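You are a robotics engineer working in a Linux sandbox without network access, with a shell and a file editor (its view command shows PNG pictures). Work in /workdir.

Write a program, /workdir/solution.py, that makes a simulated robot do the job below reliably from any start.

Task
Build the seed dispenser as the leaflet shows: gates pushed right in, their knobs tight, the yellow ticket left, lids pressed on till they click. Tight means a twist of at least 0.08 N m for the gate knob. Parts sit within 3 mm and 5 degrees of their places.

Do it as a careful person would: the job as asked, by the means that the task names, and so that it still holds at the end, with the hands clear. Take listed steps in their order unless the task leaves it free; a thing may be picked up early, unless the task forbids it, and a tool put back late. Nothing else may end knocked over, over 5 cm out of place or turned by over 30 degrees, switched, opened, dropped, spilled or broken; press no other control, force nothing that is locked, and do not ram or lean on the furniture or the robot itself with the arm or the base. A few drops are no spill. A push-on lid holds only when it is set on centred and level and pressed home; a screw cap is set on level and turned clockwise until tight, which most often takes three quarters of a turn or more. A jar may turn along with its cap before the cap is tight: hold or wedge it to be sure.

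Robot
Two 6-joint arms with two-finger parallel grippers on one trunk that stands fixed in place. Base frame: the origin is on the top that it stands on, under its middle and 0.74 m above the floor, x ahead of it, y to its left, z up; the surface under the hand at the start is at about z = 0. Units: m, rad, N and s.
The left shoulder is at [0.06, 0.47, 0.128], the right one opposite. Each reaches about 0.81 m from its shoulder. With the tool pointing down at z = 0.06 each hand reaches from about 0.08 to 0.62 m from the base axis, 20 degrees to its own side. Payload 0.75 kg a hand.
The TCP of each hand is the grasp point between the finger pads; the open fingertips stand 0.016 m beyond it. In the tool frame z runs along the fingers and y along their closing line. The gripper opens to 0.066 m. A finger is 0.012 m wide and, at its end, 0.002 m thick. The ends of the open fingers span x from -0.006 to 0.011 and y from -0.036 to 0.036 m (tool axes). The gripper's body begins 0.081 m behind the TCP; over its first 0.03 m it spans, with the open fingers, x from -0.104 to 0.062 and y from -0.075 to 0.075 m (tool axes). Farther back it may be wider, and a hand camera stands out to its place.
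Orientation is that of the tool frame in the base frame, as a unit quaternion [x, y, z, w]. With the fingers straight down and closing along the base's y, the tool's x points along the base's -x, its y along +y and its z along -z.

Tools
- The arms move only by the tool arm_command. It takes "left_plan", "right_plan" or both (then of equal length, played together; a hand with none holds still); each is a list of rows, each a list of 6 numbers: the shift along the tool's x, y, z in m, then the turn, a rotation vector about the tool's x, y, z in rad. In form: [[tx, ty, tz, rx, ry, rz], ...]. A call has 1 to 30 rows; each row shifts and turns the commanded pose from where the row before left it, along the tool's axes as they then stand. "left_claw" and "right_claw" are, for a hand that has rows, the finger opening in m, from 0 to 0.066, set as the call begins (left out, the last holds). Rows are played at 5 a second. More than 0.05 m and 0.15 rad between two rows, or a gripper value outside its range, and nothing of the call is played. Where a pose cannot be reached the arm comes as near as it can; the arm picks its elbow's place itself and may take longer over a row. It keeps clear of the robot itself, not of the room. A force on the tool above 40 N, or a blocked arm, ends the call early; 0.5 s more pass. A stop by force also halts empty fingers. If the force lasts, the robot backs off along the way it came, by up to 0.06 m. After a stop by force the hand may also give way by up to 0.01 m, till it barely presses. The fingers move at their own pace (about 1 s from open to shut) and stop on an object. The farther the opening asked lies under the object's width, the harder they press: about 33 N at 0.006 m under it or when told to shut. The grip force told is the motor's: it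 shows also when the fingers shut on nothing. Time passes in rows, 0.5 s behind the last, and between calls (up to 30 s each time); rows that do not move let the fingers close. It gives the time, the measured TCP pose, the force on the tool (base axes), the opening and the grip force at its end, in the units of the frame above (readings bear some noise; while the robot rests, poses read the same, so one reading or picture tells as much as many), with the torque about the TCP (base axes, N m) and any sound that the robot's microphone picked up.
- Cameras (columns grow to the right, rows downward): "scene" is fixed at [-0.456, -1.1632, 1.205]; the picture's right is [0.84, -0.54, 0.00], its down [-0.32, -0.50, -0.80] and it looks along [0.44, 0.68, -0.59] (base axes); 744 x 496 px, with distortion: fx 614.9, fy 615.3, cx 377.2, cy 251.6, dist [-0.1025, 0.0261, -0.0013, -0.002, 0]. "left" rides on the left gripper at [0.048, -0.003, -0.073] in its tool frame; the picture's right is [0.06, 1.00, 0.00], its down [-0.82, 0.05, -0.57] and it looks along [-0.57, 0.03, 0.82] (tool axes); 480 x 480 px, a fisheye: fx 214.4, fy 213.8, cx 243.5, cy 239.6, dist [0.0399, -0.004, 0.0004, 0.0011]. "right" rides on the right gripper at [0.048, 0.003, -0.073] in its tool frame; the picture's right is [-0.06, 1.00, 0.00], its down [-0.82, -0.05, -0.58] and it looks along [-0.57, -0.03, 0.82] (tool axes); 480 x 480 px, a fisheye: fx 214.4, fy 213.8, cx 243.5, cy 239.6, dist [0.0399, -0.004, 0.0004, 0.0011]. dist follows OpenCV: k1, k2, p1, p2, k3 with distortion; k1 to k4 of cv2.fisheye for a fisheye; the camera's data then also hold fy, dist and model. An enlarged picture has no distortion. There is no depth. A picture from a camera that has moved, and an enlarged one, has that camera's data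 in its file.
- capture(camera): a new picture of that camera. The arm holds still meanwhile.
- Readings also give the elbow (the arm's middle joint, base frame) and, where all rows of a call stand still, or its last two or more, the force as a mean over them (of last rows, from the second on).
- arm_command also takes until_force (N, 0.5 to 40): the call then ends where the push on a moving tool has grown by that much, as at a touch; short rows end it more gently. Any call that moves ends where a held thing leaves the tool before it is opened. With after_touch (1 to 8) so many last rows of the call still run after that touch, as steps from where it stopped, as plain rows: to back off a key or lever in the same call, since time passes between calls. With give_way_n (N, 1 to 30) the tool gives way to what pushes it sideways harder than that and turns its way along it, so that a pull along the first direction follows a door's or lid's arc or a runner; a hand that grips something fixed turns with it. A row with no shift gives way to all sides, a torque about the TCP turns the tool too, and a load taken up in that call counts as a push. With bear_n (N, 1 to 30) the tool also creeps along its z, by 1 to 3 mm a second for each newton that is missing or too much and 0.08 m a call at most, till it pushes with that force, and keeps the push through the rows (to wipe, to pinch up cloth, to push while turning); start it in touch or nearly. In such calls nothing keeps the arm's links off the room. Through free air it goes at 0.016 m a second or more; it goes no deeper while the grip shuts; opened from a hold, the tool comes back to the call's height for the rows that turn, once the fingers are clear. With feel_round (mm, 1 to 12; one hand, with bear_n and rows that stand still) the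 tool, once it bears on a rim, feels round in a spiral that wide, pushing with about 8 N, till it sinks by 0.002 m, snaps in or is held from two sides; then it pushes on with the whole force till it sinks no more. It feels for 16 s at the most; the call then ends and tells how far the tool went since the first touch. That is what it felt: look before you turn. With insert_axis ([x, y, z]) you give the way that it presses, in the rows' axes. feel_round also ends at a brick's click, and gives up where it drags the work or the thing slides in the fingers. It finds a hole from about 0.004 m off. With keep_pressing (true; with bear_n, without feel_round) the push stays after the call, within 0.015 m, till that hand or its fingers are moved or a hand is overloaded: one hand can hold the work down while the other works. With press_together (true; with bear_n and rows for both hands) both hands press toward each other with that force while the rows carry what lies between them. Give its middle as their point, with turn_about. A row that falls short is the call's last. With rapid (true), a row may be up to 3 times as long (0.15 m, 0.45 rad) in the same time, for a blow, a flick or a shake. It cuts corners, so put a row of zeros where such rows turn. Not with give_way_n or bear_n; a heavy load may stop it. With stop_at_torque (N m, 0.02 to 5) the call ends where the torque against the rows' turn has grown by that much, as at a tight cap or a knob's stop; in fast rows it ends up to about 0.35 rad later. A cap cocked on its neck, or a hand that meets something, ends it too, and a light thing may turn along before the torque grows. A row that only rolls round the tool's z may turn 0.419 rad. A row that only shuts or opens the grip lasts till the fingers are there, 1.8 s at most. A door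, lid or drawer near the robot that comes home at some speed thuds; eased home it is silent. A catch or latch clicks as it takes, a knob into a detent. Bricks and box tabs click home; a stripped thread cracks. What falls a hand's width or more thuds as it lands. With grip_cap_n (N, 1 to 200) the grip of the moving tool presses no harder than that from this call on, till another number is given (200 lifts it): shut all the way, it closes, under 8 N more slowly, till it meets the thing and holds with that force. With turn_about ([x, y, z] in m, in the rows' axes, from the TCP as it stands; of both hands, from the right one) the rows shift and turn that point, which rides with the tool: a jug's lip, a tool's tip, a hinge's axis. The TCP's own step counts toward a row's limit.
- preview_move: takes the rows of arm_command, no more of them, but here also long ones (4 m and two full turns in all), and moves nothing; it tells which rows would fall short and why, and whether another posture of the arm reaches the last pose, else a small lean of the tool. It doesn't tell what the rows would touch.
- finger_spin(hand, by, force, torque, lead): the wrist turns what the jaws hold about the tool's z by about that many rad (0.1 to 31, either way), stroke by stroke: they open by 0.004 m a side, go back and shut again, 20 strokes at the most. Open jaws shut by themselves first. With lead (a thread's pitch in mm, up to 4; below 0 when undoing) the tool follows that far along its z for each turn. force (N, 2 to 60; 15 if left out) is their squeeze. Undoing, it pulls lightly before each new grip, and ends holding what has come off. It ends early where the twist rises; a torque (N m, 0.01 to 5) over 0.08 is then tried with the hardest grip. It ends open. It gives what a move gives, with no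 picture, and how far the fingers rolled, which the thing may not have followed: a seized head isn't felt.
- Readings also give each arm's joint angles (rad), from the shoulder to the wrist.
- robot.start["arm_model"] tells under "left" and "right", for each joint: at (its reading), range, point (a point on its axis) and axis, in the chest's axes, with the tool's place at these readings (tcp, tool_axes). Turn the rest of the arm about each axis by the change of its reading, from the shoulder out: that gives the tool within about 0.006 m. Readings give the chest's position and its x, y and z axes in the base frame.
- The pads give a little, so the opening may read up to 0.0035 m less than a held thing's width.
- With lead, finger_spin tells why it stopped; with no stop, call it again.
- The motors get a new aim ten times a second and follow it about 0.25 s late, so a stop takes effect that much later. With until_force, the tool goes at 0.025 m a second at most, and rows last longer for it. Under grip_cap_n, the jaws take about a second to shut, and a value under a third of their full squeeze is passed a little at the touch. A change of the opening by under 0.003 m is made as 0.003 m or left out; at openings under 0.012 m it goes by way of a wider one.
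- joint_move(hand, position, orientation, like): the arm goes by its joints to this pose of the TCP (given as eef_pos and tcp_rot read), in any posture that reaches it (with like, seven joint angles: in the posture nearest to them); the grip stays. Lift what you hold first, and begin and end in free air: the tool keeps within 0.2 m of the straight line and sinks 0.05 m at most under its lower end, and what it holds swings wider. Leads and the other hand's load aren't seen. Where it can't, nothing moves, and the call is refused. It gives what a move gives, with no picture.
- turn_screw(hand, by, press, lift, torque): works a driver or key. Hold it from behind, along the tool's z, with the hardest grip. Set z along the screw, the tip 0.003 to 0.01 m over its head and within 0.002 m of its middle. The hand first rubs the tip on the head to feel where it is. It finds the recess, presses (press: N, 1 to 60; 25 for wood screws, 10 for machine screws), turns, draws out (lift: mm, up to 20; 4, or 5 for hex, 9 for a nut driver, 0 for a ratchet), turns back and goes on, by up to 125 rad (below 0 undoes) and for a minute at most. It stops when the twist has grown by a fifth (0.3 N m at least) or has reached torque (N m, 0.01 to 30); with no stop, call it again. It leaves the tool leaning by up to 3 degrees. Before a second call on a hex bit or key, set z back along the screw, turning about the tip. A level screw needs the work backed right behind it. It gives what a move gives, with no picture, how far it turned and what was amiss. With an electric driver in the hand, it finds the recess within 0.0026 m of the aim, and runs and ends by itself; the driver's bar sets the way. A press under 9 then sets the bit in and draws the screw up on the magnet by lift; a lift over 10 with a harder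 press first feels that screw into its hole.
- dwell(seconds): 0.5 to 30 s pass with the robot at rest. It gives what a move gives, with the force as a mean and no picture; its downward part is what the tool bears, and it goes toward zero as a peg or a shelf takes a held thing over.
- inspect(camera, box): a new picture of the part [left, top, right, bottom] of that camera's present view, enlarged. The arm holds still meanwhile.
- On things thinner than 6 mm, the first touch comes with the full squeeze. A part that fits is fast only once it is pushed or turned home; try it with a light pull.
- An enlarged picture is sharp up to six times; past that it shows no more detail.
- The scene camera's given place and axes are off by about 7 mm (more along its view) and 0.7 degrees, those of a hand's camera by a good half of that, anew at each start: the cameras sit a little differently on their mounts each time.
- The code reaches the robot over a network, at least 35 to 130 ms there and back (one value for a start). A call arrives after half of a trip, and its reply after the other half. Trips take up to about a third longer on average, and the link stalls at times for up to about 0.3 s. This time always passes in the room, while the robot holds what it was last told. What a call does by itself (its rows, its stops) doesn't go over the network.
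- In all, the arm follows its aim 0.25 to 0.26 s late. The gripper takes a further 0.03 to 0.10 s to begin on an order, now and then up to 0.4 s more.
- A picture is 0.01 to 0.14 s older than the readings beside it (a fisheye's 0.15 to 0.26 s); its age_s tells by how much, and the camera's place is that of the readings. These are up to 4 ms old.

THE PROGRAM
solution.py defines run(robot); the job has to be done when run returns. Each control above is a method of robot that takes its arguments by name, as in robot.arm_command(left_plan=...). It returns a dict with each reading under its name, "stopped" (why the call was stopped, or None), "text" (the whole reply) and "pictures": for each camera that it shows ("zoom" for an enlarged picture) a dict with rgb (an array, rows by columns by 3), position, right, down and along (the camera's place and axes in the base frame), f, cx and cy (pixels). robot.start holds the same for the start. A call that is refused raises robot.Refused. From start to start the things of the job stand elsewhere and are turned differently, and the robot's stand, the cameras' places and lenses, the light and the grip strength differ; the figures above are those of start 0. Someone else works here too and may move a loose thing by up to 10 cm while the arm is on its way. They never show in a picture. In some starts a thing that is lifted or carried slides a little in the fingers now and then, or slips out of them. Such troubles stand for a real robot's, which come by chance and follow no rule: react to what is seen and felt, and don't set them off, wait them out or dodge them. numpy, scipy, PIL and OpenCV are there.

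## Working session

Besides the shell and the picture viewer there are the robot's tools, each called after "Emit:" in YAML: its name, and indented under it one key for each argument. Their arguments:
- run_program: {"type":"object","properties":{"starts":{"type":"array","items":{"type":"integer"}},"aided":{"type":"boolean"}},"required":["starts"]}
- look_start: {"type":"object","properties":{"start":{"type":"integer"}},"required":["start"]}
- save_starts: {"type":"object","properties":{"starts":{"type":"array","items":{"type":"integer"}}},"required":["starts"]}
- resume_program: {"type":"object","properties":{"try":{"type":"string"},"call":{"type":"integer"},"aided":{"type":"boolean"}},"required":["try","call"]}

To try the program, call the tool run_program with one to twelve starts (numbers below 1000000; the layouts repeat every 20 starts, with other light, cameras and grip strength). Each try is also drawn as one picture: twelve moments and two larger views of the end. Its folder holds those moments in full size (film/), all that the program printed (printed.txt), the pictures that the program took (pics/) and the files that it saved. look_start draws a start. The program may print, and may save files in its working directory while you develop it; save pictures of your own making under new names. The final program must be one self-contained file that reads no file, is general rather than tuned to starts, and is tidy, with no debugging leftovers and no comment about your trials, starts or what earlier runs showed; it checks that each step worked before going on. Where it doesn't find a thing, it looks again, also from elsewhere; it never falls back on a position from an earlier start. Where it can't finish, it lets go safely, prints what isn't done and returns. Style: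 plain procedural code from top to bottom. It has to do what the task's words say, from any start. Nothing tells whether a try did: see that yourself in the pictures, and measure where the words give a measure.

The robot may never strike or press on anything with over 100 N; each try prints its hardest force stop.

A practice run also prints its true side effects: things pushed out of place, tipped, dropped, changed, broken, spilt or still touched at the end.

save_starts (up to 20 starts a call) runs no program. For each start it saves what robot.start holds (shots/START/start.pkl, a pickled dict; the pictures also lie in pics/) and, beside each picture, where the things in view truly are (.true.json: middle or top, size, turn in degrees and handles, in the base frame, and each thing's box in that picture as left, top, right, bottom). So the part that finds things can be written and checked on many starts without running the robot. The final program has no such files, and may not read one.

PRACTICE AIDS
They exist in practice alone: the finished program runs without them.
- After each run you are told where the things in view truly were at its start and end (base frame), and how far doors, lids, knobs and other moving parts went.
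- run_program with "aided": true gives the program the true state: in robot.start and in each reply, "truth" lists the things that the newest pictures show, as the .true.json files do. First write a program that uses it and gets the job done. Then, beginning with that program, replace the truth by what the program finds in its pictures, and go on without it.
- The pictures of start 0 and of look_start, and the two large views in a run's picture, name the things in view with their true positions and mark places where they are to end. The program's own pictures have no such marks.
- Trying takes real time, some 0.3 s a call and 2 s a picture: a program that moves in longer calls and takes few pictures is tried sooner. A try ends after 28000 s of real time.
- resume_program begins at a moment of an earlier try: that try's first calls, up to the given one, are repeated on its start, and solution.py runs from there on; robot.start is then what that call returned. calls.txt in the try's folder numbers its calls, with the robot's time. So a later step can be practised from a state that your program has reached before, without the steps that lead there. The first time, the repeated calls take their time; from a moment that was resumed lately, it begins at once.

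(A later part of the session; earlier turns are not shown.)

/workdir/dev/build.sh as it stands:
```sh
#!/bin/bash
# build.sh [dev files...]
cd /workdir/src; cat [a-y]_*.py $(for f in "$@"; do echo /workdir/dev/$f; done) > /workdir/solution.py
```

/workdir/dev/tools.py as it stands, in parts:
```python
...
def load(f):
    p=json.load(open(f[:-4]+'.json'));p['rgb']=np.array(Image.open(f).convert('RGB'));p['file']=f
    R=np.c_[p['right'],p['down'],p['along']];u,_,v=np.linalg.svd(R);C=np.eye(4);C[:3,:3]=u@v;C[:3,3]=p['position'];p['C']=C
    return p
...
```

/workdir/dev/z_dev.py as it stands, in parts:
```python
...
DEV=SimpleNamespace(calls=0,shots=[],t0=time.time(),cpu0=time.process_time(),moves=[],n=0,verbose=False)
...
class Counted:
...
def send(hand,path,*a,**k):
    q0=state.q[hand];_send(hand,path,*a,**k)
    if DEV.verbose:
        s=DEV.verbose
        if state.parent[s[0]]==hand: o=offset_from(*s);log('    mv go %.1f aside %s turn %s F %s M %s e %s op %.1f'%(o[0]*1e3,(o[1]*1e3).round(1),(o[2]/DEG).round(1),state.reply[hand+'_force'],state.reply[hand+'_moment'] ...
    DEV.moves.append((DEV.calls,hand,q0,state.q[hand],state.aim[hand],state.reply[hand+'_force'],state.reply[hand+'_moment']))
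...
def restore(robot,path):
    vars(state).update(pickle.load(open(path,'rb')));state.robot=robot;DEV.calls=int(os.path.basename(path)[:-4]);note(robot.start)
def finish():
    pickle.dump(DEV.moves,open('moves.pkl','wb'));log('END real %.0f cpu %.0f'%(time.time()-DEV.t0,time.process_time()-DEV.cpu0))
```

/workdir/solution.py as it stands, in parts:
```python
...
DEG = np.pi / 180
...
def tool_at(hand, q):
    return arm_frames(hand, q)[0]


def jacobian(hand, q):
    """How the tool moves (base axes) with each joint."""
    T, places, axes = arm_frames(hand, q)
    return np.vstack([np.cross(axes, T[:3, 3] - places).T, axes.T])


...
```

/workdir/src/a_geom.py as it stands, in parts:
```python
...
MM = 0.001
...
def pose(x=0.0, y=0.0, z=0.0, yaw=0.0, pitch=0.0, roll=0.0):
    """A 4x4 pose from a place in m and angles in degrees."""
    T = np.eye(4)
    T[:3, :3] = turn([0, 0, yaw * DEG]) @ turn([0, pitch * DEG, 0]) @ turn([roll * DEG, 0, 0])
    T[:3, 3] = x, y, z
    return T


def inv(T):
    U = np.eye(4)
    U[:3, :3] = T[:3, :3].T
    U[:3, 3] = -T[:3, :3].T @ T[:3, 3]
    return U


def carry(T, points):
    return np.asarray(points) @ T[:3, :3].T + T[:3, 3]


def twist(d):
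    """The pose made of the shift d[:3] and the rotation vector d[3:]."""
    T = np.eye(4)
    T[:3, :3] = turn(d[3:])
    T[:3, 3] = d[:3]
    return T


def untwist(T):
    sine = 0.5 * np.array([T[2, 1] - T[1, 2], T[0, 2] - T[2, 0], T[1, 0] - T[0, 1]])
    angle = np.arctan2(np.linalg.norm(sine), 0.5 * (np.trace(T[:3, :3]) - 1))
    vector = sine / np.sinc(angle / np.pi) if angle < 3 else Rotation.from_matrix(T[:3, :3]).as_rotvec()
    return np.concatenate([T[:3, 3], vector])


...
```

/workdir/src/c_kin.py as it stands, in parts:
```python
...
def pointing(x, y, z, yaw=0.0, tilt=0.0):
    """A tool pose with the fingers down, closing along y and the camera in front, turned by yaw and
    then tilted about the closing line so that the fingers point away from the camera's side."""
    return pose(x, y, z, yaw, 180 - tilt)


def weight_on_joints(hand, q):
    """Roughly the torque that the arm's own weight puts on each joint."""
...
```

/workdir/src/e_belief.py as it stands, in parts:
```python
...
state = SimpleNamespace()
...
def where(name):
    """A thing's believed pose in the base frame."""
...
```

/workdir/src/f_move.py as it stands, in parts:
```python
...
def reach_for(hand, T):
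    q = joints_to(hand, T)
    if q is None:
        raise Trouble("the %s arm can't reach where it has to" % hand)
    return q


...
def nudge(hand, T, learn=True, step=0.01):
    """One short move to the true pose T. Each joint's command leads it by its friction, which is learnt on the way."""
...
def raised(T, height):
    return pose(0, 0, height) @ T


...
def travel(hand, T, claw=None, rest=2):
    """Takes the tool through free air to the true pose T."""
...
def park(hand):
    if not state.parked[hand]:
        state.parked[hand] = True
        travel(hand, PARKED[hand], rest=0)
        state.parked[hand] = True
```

```bash
cd /workdir; python - <<'E'
import pickle,numpy as np
np.set_printoptions(precision=2,suppress=True,linewidth=220)
L=pickle.load(open('runs/013_start1/L.pkl','rb'));D=np.pi/180
for j in(4,2,1,0):
    R=[l for l in L if l[0]==j]
    print('joint',j);print(' cmd',np.array([l[1][j]/D for l in R]));print(' q  ',np.array([l[2][j]/D for l in R]));print(' tau',np.array([l[3][j] for l in R]).round(1))
    print(' others range',np.ptp([l[2]/D for l in R],axis=0))
E
```

```text
joint 4
 cmd [0.1 0.2 0.3 0.4 0.5 0.6 0.7 0.8 0.9 1.  1.1 1.2 1.3 1.4 1.5 1.6 1.5 1.4 1.3 1.2 1.1 1.  0.9 0.8 0.7 0.6 0.5 0.4 0.3 0.2 0.1 0. ]
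 q   [0.4  0.38 0.38 0.25 0.25 0.27 0.22 0.23 0.24 0.37 0.48 0.75 1.06 1.06 1.06 1.06 1.06 1.06 1.06 1.06 1.05 1.05 1.04 1.06 1.1  0.65 0.64 0.64 0.64 0.62 0.65 0.61]
 tau [ 1.3  0.7  0.8 -0.7 -0.1 -0.5 -0.6 -0.3 -0.8 -0.1 -0.2  0.6  0.8 -0.1 -0.1 -0.2 -0.1 -0.   0.7  0.8  0.6  0.2  1.3  1.1  1.   0.3  0.1  0.1  0.2  1.1  0.9  0.9]
 others range [0.1  0.12 0.52 0.17 0.87 0.23]
joint 2
 cmd [0.1 0.2 0.3 0.4 0.5 0.6 0.7 0.8 0.9 1.  1.1 1.2 1.3 1.4 1.5 1.6 1.5 1.4 1.3 1.2 1.1 1.  0.9 0.8 0.7 0.6 0.5 0.4 0.3 0.2 0.1 0. ]
 q   [0.07 0.05 0.06 0.07 0.13 0.37 0.48 0.69 0.55 0.54 0.53 0.86 1.04 1.1  1.34 1.26 1.21 1.2  1.19 1.22 0.83 0.83 0.76 0.75 0.74 0.29 0.36 0.36 0.35 0.34 0.28 0.29]
 tau [ 0.4  1.  -1.1 -1.  -0.3 -0.8 -0.8 -1.1  2.   1.  -0.6 -1.3 -1.2 -0.8 -1.2  2.  -0.8 -0.3  0.3  1.3  1.9  1.4  1.5  1.2  1.3  2.1 -0.2  1.2  0.2  0.7  0.7  1.6]
 others range [0.04 0.29 1.29 0.13 0.82 0.29]
joint 1
 cmd [0.15 0.3  0.45 0.6  0.75 0.9  1.05 1.2  1.35 1.5  1.65 1.8  1.95 2.1  2.25 2.4  2.25 2.1  1.95 1.8  1.65 1.5  1.35 1.2  1.05 0.9  0.75 0.6  0.45 0.3  0.15 0.  ]
 q   [0.25 0.21 0.23 0.24 0.31 0.41 0.75 0.87 0.87 0.9  1.24 1.31 1.31 1.6  1.93 1.95 1.96 1.97 1.99 1.99 1.96 1.98 1.99 2.   1.98 1.97 1.93 1.92 1.91 1.85 1.66 1.09]
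 tau [ 0.4 -0.7 -0.4 -0.9  0.1  0.2  0.4  0.4 -0.3 -1.1 -0.1 -0.3 -0.6 -0.1  0.4 -0.8 -1.   0.1  0.5  0.2  1.  -0.2  0.4  1.2 -0.2  0.1 -0.4  0.8  1.   1.1  0.9  0.4]
 others range [0.09 1.79 0.37 0.19 0.76 0.52]
joint 0
 cmd [0.05 0.1  0.15 0.2  0.25 0.3  0.35 0.4  0.45 0.5  0.55 0.6  0.65 0.7  0.75 0.8  0.75 0.7  0.65 0.6  0.55 0.5  0.45 0.4  0.35 0.3  0.25 0.2  0.15 0.1  0.05 0.  ]
 q   [0.14 0.14 0.14 0.16 0.18 0.21 0.42 0.43 0.48 0.52 0.53 0.65 0.66 0.78 0.77 0.84 0.84 0.82 0.82 0.82 0.82 0.82 0.74 0.73 0.6  0.6  0.53 0.46 0.46 0.39 0.35 0.3 ]
 tau [ 0.9  0.1  0.8  0.1  0.5  0.5 -0.2 -0.3  0.   0.3  0.2  0.5  0.6 -0.1  0.4  0.2  0.   0.2  0.1  0.5  0.3  0.1  0.6  0.1 -0.2 -0.5 -0.   0.5  0.3  0.4 -0.6  0.4]
 others range [0.7  0.44 0.16 0.15 0.35 0.4 ]
```

```bash
cd /workdir; dev/build.sh; python - <<'E'
import pickle,numpy as np,sys
sys.path.insert(0,'/workdir')
from solution import *
np.set_printoptions(precision=2,suppress=True,linewidth=220)
M=pickle.load(open('runs/013_start1/moves.pkl','rb'))
for c,h,q0,q,aim,F,Mo in M[1:72]:
    A,B=tool_at(h,aim),tool_at(h,q);tau=jacobian(h,q).T@np.r_[F,Mo]
    print(c,'e',(aim-q)/DEG,'dq',(q-q0)/DEG,'tau',tau.round(1),'dp',(A[:3,3]-B[:3,3])*1e3)
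E
```

```text
78 e [-0.02  0.1  -0.11  0.02 -0.41  0.18] dq [ 41.84  52.08 -50.68 -16.99 -11.87  42.  ] tau [-0.3  0.9  2.   0.2  1.3  0. ] dp [ 1.06 -1.49  0.  ]
79 e [-0.02  0.1  -0.09  0.02 -0.3   0.18] dq [ 0.01 -0.   -0.01  0.   -0.01  0.  ] tau [-0.1  0.6  1.9  0.2  1.3  0. ] dp [ 0.88 -1.11 -0.16]
80 e [-0.02  0.1  -0.08  0.02 -0.18  0.06] dq [-0.    0.   -0.02 -0.   -0.02  0.11] tau [-0.3 -0.1  0.8  0.   0.7 -0. ] dp [ 0.6  -0.73 -0.32]
81 e [-0.02  0.1  -0.08  0.02 -0.08  0.06] dq [0. 0. 0. 0. 0. 0.] tau [-0.2  0.1  0.9  0.1  0.8 -0. ] dp [ 0.42 -0.44 -0.38]
82 e [-0.    0.07 -0.19  0.03  0.15  0.06] dq [-0.02  0.02  0.12 -0.01 -0.12  0.  ] tau [-0.1 -0.7 -1.3 -0.1 -0.7  0. ] dp [ 0.04 -0.16  0.35]
83 e [-0.    0.07 -0.2   0.03  0.25  0.06] dq [-0.    0.01  0.    0.    0.    0.  ] tau [-0.1 -0.1 -0.2 -0.1 -0.1  0. ] dp [-0.14  0.13  0.38]
84 e [-0.    0.08 -0.21  0.09  0.33  0.06] dq [-0.   -0.01  0.01 -0.06  0.01  0.  ] tau [-0.2 -0.3 -0.6 -0.1 -0.5  0. ] dp [-0.44  0.23  0.22]
85 e [-0.    0.1  -0.26  0.09  0.48  0.06] dq [ 0.   -0.02  0.06 -0.01 -0.04  0.  ] tau [-0.  -0.5 -0.9 -0.1 -0.6 -0. ] dp [-0.6   0.49  0.27]
86 e [-0.02  0.09 -0.28  0.11  0.57  0.06] dq [ 0.02  0.    0.01 -0.01  0.01  0.  ] tau [ 0.2 -0.7 -0.7 -0.  -0.3  0. ] dp [-0.68  0.79  0.31]
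87 e [-0.04  0.1  -0.56  0.1   0.66 -0.05] dq [ 0.01 -0.01  0.29  0.01  0.01  0.11] tau [ 0.1 -0.3 -1.1 -0.1 -0.8 -0. ] dp [-0.28  0.48  1.85]
88 e [-0.05  0.12 -0.58  0.04  0.63 -0.05] dq [ 0.02 -0.01  0.01  0.07  0.13  0.  ] tau [ 0.   0.3  0.1  0.  -0.1 -0. ] dp [0.12 0.58 1.89]
89 e [-0.06  0.11 -0.57  0.04  0.62 -0.05] dq [ 0.    0.   -0.    0.    0.11  0.  ] tau [-0.   0.3 -0.   0.  -0.2  0. ] dp [0.13 0.56 1.93]
90 e [-0.11  0.09 -0.56  0.19  0.45 -0.05] dq [ 0.05  0.02 -0.01 -0.15  0.27  0.  ] tau [-0.7  0.6  1.1 -0.   0.6  0. ] dp [0.34 0.12 1.97]
91 e [-0.08  0.07 -0.49  0.08  0.24  0.06] dq [-0.02  0.03 -0.08  0.11  0.31 -0.11] tau [-0.3  0.5  1.2  0.1  0.8  0. ] dp [ 0.75 -0.17  2.  ]
92 e [-0.09  0.08 -0.48  0.08  0.34  0.06] dq [ 0.   -0.01 -0.   -0.    0.    0.  ] tau [-0.4 -0.2 -0.2 -0.2 -0.1  0. ] dp [0.56 0.12 1.85]
93 e [-0.07  0.08 -0.48  0.03  0.44  0.06] dq [-0.02 -0.   -0.    0.05 -0.    0.  ] tau [ 0.3 -0.1 -0.2  0.  -0.1  0. ] dp [0.38 0.41 1.79]
94 e [-0.07  0.08 -0.48  0.03  0.54  0.06] dq [0. 0. 0. 0. 0. 0.] tau [-0.4 -0.1 -0.3 -0.2 -0.2 -0. ] dp [0.19 0.69 1.73]
95 e [-0.07  0.08 -0.48  0.03  0.44  0.06] dq [0. 0. 0. 0. 0. 0.] tau [-0.3 -0.2 -0.2 -0.2 -0.1  0. ] dp [0.38 0.41 1.79]
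96 e [-0.07  0.08 -0.48  0.03  0.34  0.06] dq [0. 0. 0. 0. 0. 0.] tau [-0.1 -0.5 -0.3 -0.1 -0.   0. ] dp [0.56 0.12 1.85]
97 e [-0.07  0.09 -0.48  0.03  0.24  0.06] dq [ 0.   -0.01 -0.   -0.    0.    0.  ] tau [-0.7  0.4  1.1 -0.2  0.7  0. ] dp [ 0.75 -0.17  1.81]
98 e [-0.07  0.09 -0.47  0.03  0.14  0.06] dq [ 0.   -0.01 -0.   -0.    0.    0.  ] tau [-0.3  0.7  1.3  0.1  0.8  0. ] dp [ 0.94 -0.46  1.77]
99 e [-0.07  0.09 -0.46  0.03  0.05  0.06] dq [ 0.01  0.01 -0.01  0.   -0.01  0.  ] tau [-0.1  0.9  1.2  0.1  0.6  0. ] dp [ 1.13 -0.65  1.83]
100 e [-0.07  0.1  -0.46  0.03 -0.05  0.06] dq [ 0.   -0.01 -0.   -0.    0.    0.  ] tau [ 0.1  0.2  0.3  0.1  0.2 -0. ] dp [ 1.32 -0.94  1.79]
101 e [-0.08  0.09 -0.4   0.03 -0.14  0.06] dq [ 0.    0.01 -0.06  0.   -0.01  0.  ] tau [-0.5  0.9  1.9  0.   1.3 -0. ] dp [ 1.41 -1.03  1.55]
102 e [-0.08  0.08 -0.36  0.03 -0.26  0.06] dq [ 0.    0.01 -0.03 -0.01  0.02  0.  ] tau [-0.3  0.3  1.3  0.1  1.1  0. ] dp [ 1.58 -1.3   1.54]
103 e [-0.08  0.05 -0.3   0.03 -0.4   0.06] dq [ 0.    0.03 -0.06  0.01  0.03  0.  ] tau [-0.4  0.8  1.6  0.   1.  -0. ] dp [ 1.75 -1.47  1.49]
104 e [-0.07  0.04 -0.14  0.09 -0.05 -0.05] dq [-0.01  0.02 -0.16 -0.07 -0.45  0.11] tau [-0.2 -0.1  0.1 -0.   0.3  0. ] dp [ 0.57 -0.28  0.45]
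105 e [-0.07  0.03 -0.14  0.09 -0.14 -0.05] dq [ 0.01  0.01 -0.01  0.   -0.01  0.  ] tau [-0.5  0.7  0.5 -0.1  0.1 -0. ] dp [ 0.76 -0.48  0.51]
106 e [-0.07  0.03 -0.14  0.09 -0.24 -0.05] dq [0. 0. 0. 0. 0. 0.] tau [-0.2  0.2  0.1 -0.   0.1 -0. ] dp [ 0.94 -0.77  0.57]
107 e [-0.07  0.03 -0.14  0.09 -0.34 -0.05] dq [0. 0. 0. 0. 0. 0.] tau [ 0.1  0.3  0.4  0.1  0.2 -0. ] dp [ 1.13 -1.06  0.64]
108 e [-0.07  0.03 -0.12  0.09 -0.42 -0.05] dq [-0.    0.   -0.02 -0.   -0.02  0.  ] tau [-0.6  0.9  1.8  0.1  1.1  0. ] dp [ 1.23 -1.26  0.6 ]
109 e [-0.08 -0.01 -0.06  0.09 -0.55 -0.05] dq [ 0.    0.03 -0.06  0.01  0.03  0.  ] tau [-0.6  0.5  1.1 -0.1  0.9 -0. ] dp [ 1.4  -1.42  0.65]
110 e [-0.08  0.01 -0.07  0.08 -0.61 -0.05] dq [ 0.   -0.01  0.01  0.   -0.04  0.  ] tau [0.2 0.4 1.1 0.2 0.9 0. ] dp [ 1.57 -1.6   0.62]
111 e [-0.09  0.01  0.03  0.08 -0.5  -0.05] dq [ 0.01 -0.    0.    0.   -0.11  0.  ] tau [-0.  -0.3  0.4  0.   0.6 -0. ] dp [ 1.31 -0.97 -0.07]
112 e [-0.09  0.    0.15  0.08 -0.48 -0.05] dq [-0.    0.01 -0.01 -0.   -0.02  0.  ] tau [-0.2  0.6  1.   0.1  0.7  0. ] dp [ 1.06 -0.66 -0.65]
113 e [-0.08 -0.    0.24  0.08 -0.2  -0.05] dq [-0.01  0.    0.01 -0.   -0.28  0.  ] tau [ 0.2 -1.1 -1.1 -0.1 -0.4 -0. ] dp [ 0.3   0.28 -1.34]
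114 e [-0.08 -0.02  0.33  0.08 -0.2  -0.05] dq [-0.    0.02  0.01  0.    0.    0.  ] tau [ 0.2 -0.7 -1.  -0.1 -0.5 -0. ] dp [ 0.15  0.51 -1.73]
115 e [-0.08  0.01  0.37  0.2  -0.16 -0.05] dq [-0.   -0.02  0.06 -0.12 -0.03  0.  ] tau [ 0.1 -0.3 -0.3  0.  -0.1  0. ] dp [-0.29  0.42 -2.3 ]
116 e [-0.09  0.03  0.23  0.2  -0.06 -0.05] dq [ 0.01 -0.02  0.23  0.   -0.1   0.  ] tau [ 0.2 -0.7 -0.8 -0.  -0.3 -0. ] dp [-0.17  0.46 -1.78]
117 e [-0.09  0.02  0.22  0.19 -0.   -0.11] dq [-0.    0.01  0.12  0.01 -0.06  0.06] tau [-0.2 -0.6 -0.8 -0.2 -0.3 -0. ] dp [-0.25  0.63 -1.67]
118 e [-0.08  0.01  0.11  0.2   0.14 -0.11] dq [-0.01  0.02  0.21 -0.   -0.14  0.  ] tau [ 0.2 -0.5 -1.1 -0.1 -0.6  0. ] dp [-0.4   0.75 -0.96]
119 e [-0.09 -0.07  0.35  0.2  -0.48 -0.11] dq [ 0.01  0.08 -0.15 -0.    0.62  0.  ] tau [-0.2  0.7  2.   0.2  1.4 -0. ] dp [ 0.34 -0.33 -1.33]
120 e [-0.1  -0.08  0.46  0.2  -0.47 -0.11] dq [ 0.01  0.01 -0.01  0.   -0.01  0.  ] tau [-0.2  0.2  1.   0.1  0.8  0. ] dp [ 0.18  0.   -1.91]
121 e [-0.09 -0.08  0.57  0.2  -0.46 -0.11] dq [-0.01  0.01 -0.01 -0.   -0.01  0.  ] tau [-0.  -0.9 -0.6 -0.1  0.  -0. ] dp [-0.07  0.23 -2.49]
122 e [-0.09 -0.1   0.34  0.19 -0.21 -0.11] dq [ 0.    0.01  0.33  0.01 -0.26  0.  ] tau [ 0.2 -1.  -1.3 -0.1 -0.6 -0. ] dp [-0.15  0.49 -1.18]
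123 e [-0.09 -0.11  0.26  0.2  -0.04 -0.11] dq [-0.    0.01  0.18 -0.01 -0.17  0.  ] tau [-0.2 -0.9 -1.2 -0.2 -0.6  0. ] dp [-0.38  0.79 -0.76]
124 e [-0.08 -0.09  0.3   0.2   0.01 -0.11] dq [-0.01 -0.01  0.06  0.   -0.05  0.  ] tau [-0.  -0.2 -0.8 -0.1 -0.6 -0. ] dp [-0.58  0.98 -1.14]
125 e [-0.07 -0.1   0.16  0.21  0.23 -0.11] dq [-0.01  0.    0.24 -0.01 -0.21  0.  ] tau [ 0.3 -0.7 -1.2 -0.  -0.6  0. ] dp [-0.82  1.19 -0.42]
126 e [-0.1  -0.17  0.34  0.2  -0.4  -0.05] dq [ 0.02  0.07 -0.08  0.01  0.63 -0.06] tau [ 0.   0.8  2.   0.3  1.3 -0. ] dp [ 0.17  0.06 -0.49]
127 e [-0.11 -0.19  0.29  0.2  -0.17 -0.11] dq [ 0.01  0.02 -0.05 -0.   -0.23  0.06] tau [ 0.1 -0.7 -0.8 -0.1 -0.3 -0. ] dp [-0.13  0.68 -0.11]
128 e [-0.11 -0.2   0.2   0.2  -0.16 -0.11] dq [ 0.01  0.01 -0.01  0.   -0.01  0.  ] tau [ 0.3 -0.  -0.3  0.  -0.2  0. ] dp [0.04 0.53 0.47]
129 e [-0.1  -0.2   0.11  0.2  -0.15 -0.11] dq [-0.01  0.01 -0.01 -0.   -0.01  0.  ] tau [ 0.  -0.4  0.3 -0.   0.5 -0. ] dp [0.11 0.29 1.05]
130 e [-0.1  -0.18 -0.02  0.2  -0.18 -0.11] dq [-0.   -0.02  0.02  0.    0.03  0.  ] tau [-0.1  0.6  1.3  0.1  0.8 -0. ] dp [ 0.36 -0.13  1.63]
131 e [-0.08 -0.2   0.27  0.2  -0.35 -0.11] dq [-0.02  0.02 -0.39 -0.01  0.17  0.  ] tau [-0.5  0.8  1.9  0.1  1.3  0. ] dp [ 0.03 -0.06  0.21]
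132 e [-0.09 -0.19  0.17  0.2  -0.36 -0.11] dq [ 0.01 -0.01  0.    0.    0.01  0.  ] tau [-0.4  0.6  1.4  0.1  0.9  0. ] dp [ 0.28 -0.29  0.69]
133 e [-0.09 -0.22  0.14  0.2  -0.34 -0.11] dq [ 0.    0.03 -0.07  0.   -0.03  0.  ] tau [-0.7  0.8  1.5 -0.1  1.  -0. ] dp [ 0.26 -0.25  1.17]
134 e [-0.09 -0.22  0.05  0.2  -0.32 -0.11] dq [ 0.01 -0.   -0.01  0.   -0.01  0.  ] tau [ 0.1  0.7  1.2  0.2  0.8 -0. ] dp [ 0.43 -0.39  1.65]
135 e [-0.09 -0.21 -0.04  0.2  -0.33 -0.11] dq [ 0.   -0.01 -0.   -0.    0.    0.  ] tau [-0.3  0.7  1.3  0.1  0.8 -0. ] dp [ 0.59 -0.62  2.14]
136 e [-0.11 -0.24  0.31  0.19 -0.6  -0.11] dq [ 0.01  0.03 -0.45  0.01  0.27  0.  ] tau [-0.6  1.1  2.1  0.1  1.3  0. ] dp [ 0.62 -0.43  0.5 ]
137 e [-0.1  -0.24  0.14  0.2  -0.15  0.06] dq [-0.01 -0.    0.07 -0.01 -0.44 -0.17] tau [ 0.3 -0.2 -0.2  0.   0.   0. ] dp [0.01 0.41 1.19]
138 e [-0.1  -0.24  0.04  0.2  -0.15  0.18] dq [ 0.    0.    0.    0.    0.   -0.11] tau [0.2 0.7 1.2 0.2 0.7 0. ] dp [0.17 0.17 1.78]
139 e [-0.11 -0.24 -0.05  0.19 -0.14  0.18] dq [ 0.01  0.01 -0.01  0.   -0.01  0.  ] tau [ 0.   0.2  0.2  0.   0.1 -0. ] dp [0.33 0.04 2.36]
140 e [-0.1  -0.24 -0.14  0.2  -0.13  0.18] dq [-0.01 -0.   -0.01 -0.   -0.01  0.  ] tau [-0.   0.4  0.7  0.1  0.4  0. ] dp [ 0.4  -0.2   2.85]
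141 e [-0.1  -0.26 -0.18  0.19 -0.18  0.18] dq [-0.    0.02 -0.06  0.01  0.04  0.  ] tau [-0.7  0.1  0.7 -0.2  0.6  0. ] dp [ 0.53 -0.4   3.32]
142 e [-0.1  -0.24 -0.29  0.19 -0.2   0.18] dq [ 0.   -0.02  0.01  0.    0.02  0.  ] tau [-0.7  1.   1.6 -0.   0.9  0. ] dp [ 0.77 -0.72  3.81]
143 e [-0.1  -0.1  -0.25  0.2  -0.21  0.18] dq [-0.    0.01 -0.05 -0.01  0.01  0.  ] tau [-0.9  0.4  1.4 -0.1  1.1 -0. ] dp [ 0.83 -0.84  2.27]
144 e [-0.1   0.09 -0.27  0.19 -0.08  0.18] dq [ 0.01 -0.04  0.02  0.   -0.13  0.  ] tau [ 0.4 -0.7 -0.7  0.  -0.2  0. ] dp [ 0.84 -0.7   0.63]
145 e [-0.12  0.22 -0.28  0.19  0.15  0.18] dq [ 0.01  0.01  0.02  0.01 -0.22  0.  ] tau [-0.  -0.4 -0.4 -0.1 -0.1 -0. ] dp [ 0.66 -0.19 -0.62]
146 e [-0.11  0.36 -0.3   0.19  0.31  0.18] dq [-0.    0.01  0.02  0.   -0.16  0.  ] tau [ 0.1 -0.9 -1.  -0.2 -0.4 -0. ] dp [ 0.48  0.03 -1.87]
147 e [-0.09  0.44 -0.29  0.02  0.04 -0.05] dq [-0.02  0.07 -0.02  0.16  0.26  0.23] tau [-0.3  0.1  0.9  0.   0.8 -0. ] dp [ 1.33 -0.56 -2.32]
148 e [-0.11  0.49 -0.3   0.18  0.02 -0.05] dq [ 0.02  0.1   0.02 -0.16  0.02  0.  ] tau [0.3 0.2 0.9 0.3 0.7 0. ] dp [ 1.13 -0.93 -2.87]
```

```bash
cd /workdir; cat > dev/exp4.py <<'E'
def nudge2(hand,T,point,band,dz=.25,g=.7):
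    here=where(hand);e=untwist(inv(here)@T)[3:];n=np.linalg.norm(e)
    U=here@twist(np.r_[0,0,0,e*g*max(0,1-dz*DEG/max(n,1e-9))]);U[:3,3]+=carry(T,point)-carry(U,point)
    change=reach_for(hand,U)-reach_for(hand,here);way=np.sign(change)*(np.abs(change)>.02*DEG)
    aim=state.aim[hand]+change+np.where(way!=DEV.way,way*band,0);DEV.way=np.where(way!=0,way,DEV.way)
    lead=(state.aim[hand]-state.q[hand])[1];w=weight_on_joints(hand,state.q[hand])[1]
    if way[1]>0: aim[1]+=max(0,.1*DEG-lead)
    if way[1]<0: aim[1]+=min(0,-.15*w*DEG-lead)
    send(hand,[aim],.01)
def run(robot):
    robot=Counted(robot);restore(robot,'/workdir/runs/010_start1/ck/76.pkl');h='left';L=[]
    park('right');rng=np.random.default_rng(1)
    for trial in range(8):
        T=pointing(rng.uniform(.36,.42),rng.uniform(.06,.2),rng.uniform(.17,.25),rng.choice([0,0,-90]),rng.uniform(20,35));point=carry(inv(T),T[:3,3]-[0,0,.05])
        for v in range(4):
            travel(h,raised(T,.05)@pose(.03,.02));travel(h,raised(T,.02)@pose(.001,.001));DEV.way=np.zeros(6);out=[]
            for z in(14,10,7,4,2,0,-2):
                U=raised(T,min(z*MM,where(h)[2,3]-T[2,3]))
                if v==0: nudge(h,U)
                elif v==1: nudge2(h,U,point,np.array([.08,0,.15,.15,.15,.15])*DEG)
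                elif v==2: nudge2(h,U,point,np.zeros(6))
                else: nudge2(h,U,point,np.array([.08,0,.15,.15,.15,.15])*DEG,0,1)
                out.append(np.r_[(carry(where(h),point)-carry(raised(T,z*MM),point))*1e3,untwist(inv(T)@where(h))[3:]/DEG])
            L.append(out)
    L=np.array(L).reshape(8,4,7,6);pickle.dump(L,open('L.pkl','wb'))
    for v in range(4): print(v,'lat',np.sqrt((L[:,v,:,:2]**2).sum(2).mean(0)),'z',np.sqrt((L[:,v,:,2]**2).mean(0)),'rot',np.sqrt((L[:,v,:,3:]**2).sum(2).mean(0)))
    finish()
E
dev/build.sh z_dev.py exp4.py
```

```text
(no output)
```

Emit:
resume_program:
  try: "010_start1"
  call: 76

```text
start 1: the program ran to its end; ended at 388 s after 289 calls; force stops 0; side effects: none; picture: runs/014_start1/film.png
truly, at the start (base frame, m): dispenser foot middle [0.421, 0.105, 0.018], turned -88.0 degrees; bin bracket middle [0.247, 0.308, 0.024], turned -114.0 degrees; spill pan middle [0.415, 0.282, 0.009], turned 0.0 degrees; spill grid middle [0.6, 0.226, 0.007], turned -109.0 degrees; side panel middle [0.451, 0.434, 0.062], turned -67.0 degrees; spout housing middle [0.361, -0.05, 0.032], turned -80.0 degrees; slide gate middle [0.273, 0.138, 0.014], turned -105.0 degrees; seed hopper middle [0.489, -0.049, 0.058], turned -91.0 degrees; hopper pane middle [0.449, -0.253, 0.037], turned -86.0 degrees; chia price ticket middle [0.37, -0.258, 0.029], turned -86.0 degrees; side panel middle [0.469, 0.39, 0.062], turned -67.0 degrees; spout housing middle [0.367, -0.147, 0.032], turned -98.0 degrees; slide gate middle [0.268, 0.064, 0.014], turned -90.0 degrees; seed hopper middle [0.469, -0.141, 0.058], turned -96.0 degrees; hopper pane middle [0.489, -0.25, 0.037], turned -86.0 degrees;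 flax price ticket middle [0.41, -0.256, 0.029], turned -86.0 degrees
truly, at the end (base frame, m): dispenser foot middle [0.421, 0.105, 0.018], turned -88.0 degrees; bin bracket middle [0.247, 0.308, 0.024], turned -114.0 degrees; spill pan middle [0.415, 0.282, 0.009], turned 0.0 degrees; spill grid middle [0.6, 0.226, 0.007], turned -109.0 degrees; side panel middle [0.451, 0.434, 0.062], turned -67.0 degrees; spout housing middle [0.361, -0.05, 0.032], turned -80.0 degrees; slide gate middle [0.273, 0.138, 0.014], turned -105.0 degrees; seed hopper middle [0.489, -0.049, 0.058], turned -91.0 degrees; hopper pane middle [0.449, -0.253, 0.037], turned -86.0 degrees; chia price ticket middle [0.37, -0.258, 0.029], turned -86.0 degrees; side panel middle [0.469, 0.39, 0.062], turned -67.0 degrees; spout housing middle [0.367, -0.147, 0.032], turned -98.0 degrees; slide gate middle [0.268, 0.064, 0.014], turned -90.0 degrees; seed hopper middle [0.469, -0.141, 0.058], turned -96.0 degrees; hopper pane middle [0.489, -0.25, 0.037], turned -86.0 degrees; flax price ticket middle [0.41, -0.256, 0.029], turned -86.0 degrees
0 lat [1.46 1.09 0.73 0.65 0.85 0.89 1.1 ] z [1.29 0.76 0.59 0.91 0.98 1.03 0.94] rot [0.34 0.28 0.28 0.27 0.3  0.32 0.3 ]
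1 lat [1.28 1.84 0.69 0.63 0.97 0.7  0.44] z [1.1  3.14 0.89 2.06 0.9  0.98 0.93] rot [0.32 0.51 0.55 0.53 0.29 0.3  0.35]
2 lat [0.67 2.27 1.03 0.79 1.19 0.88 0.7 ] z [0.58 3.48 1.16 1.07 1.18 0.55 0.84] rot [0.37 0.48 0.45 0.46 0.5  0.32 0.29]
3 lat [1.44 2.15 0.71 0.76 0.98 0.62 1.14] z [2.17 2.4  1.1  0.79 1.27 1.2  1.47] rot [0.49 0.45 0.33 0.26 0.4  0.34 0.31]
[365 388s] END real 201 cpu 2
```

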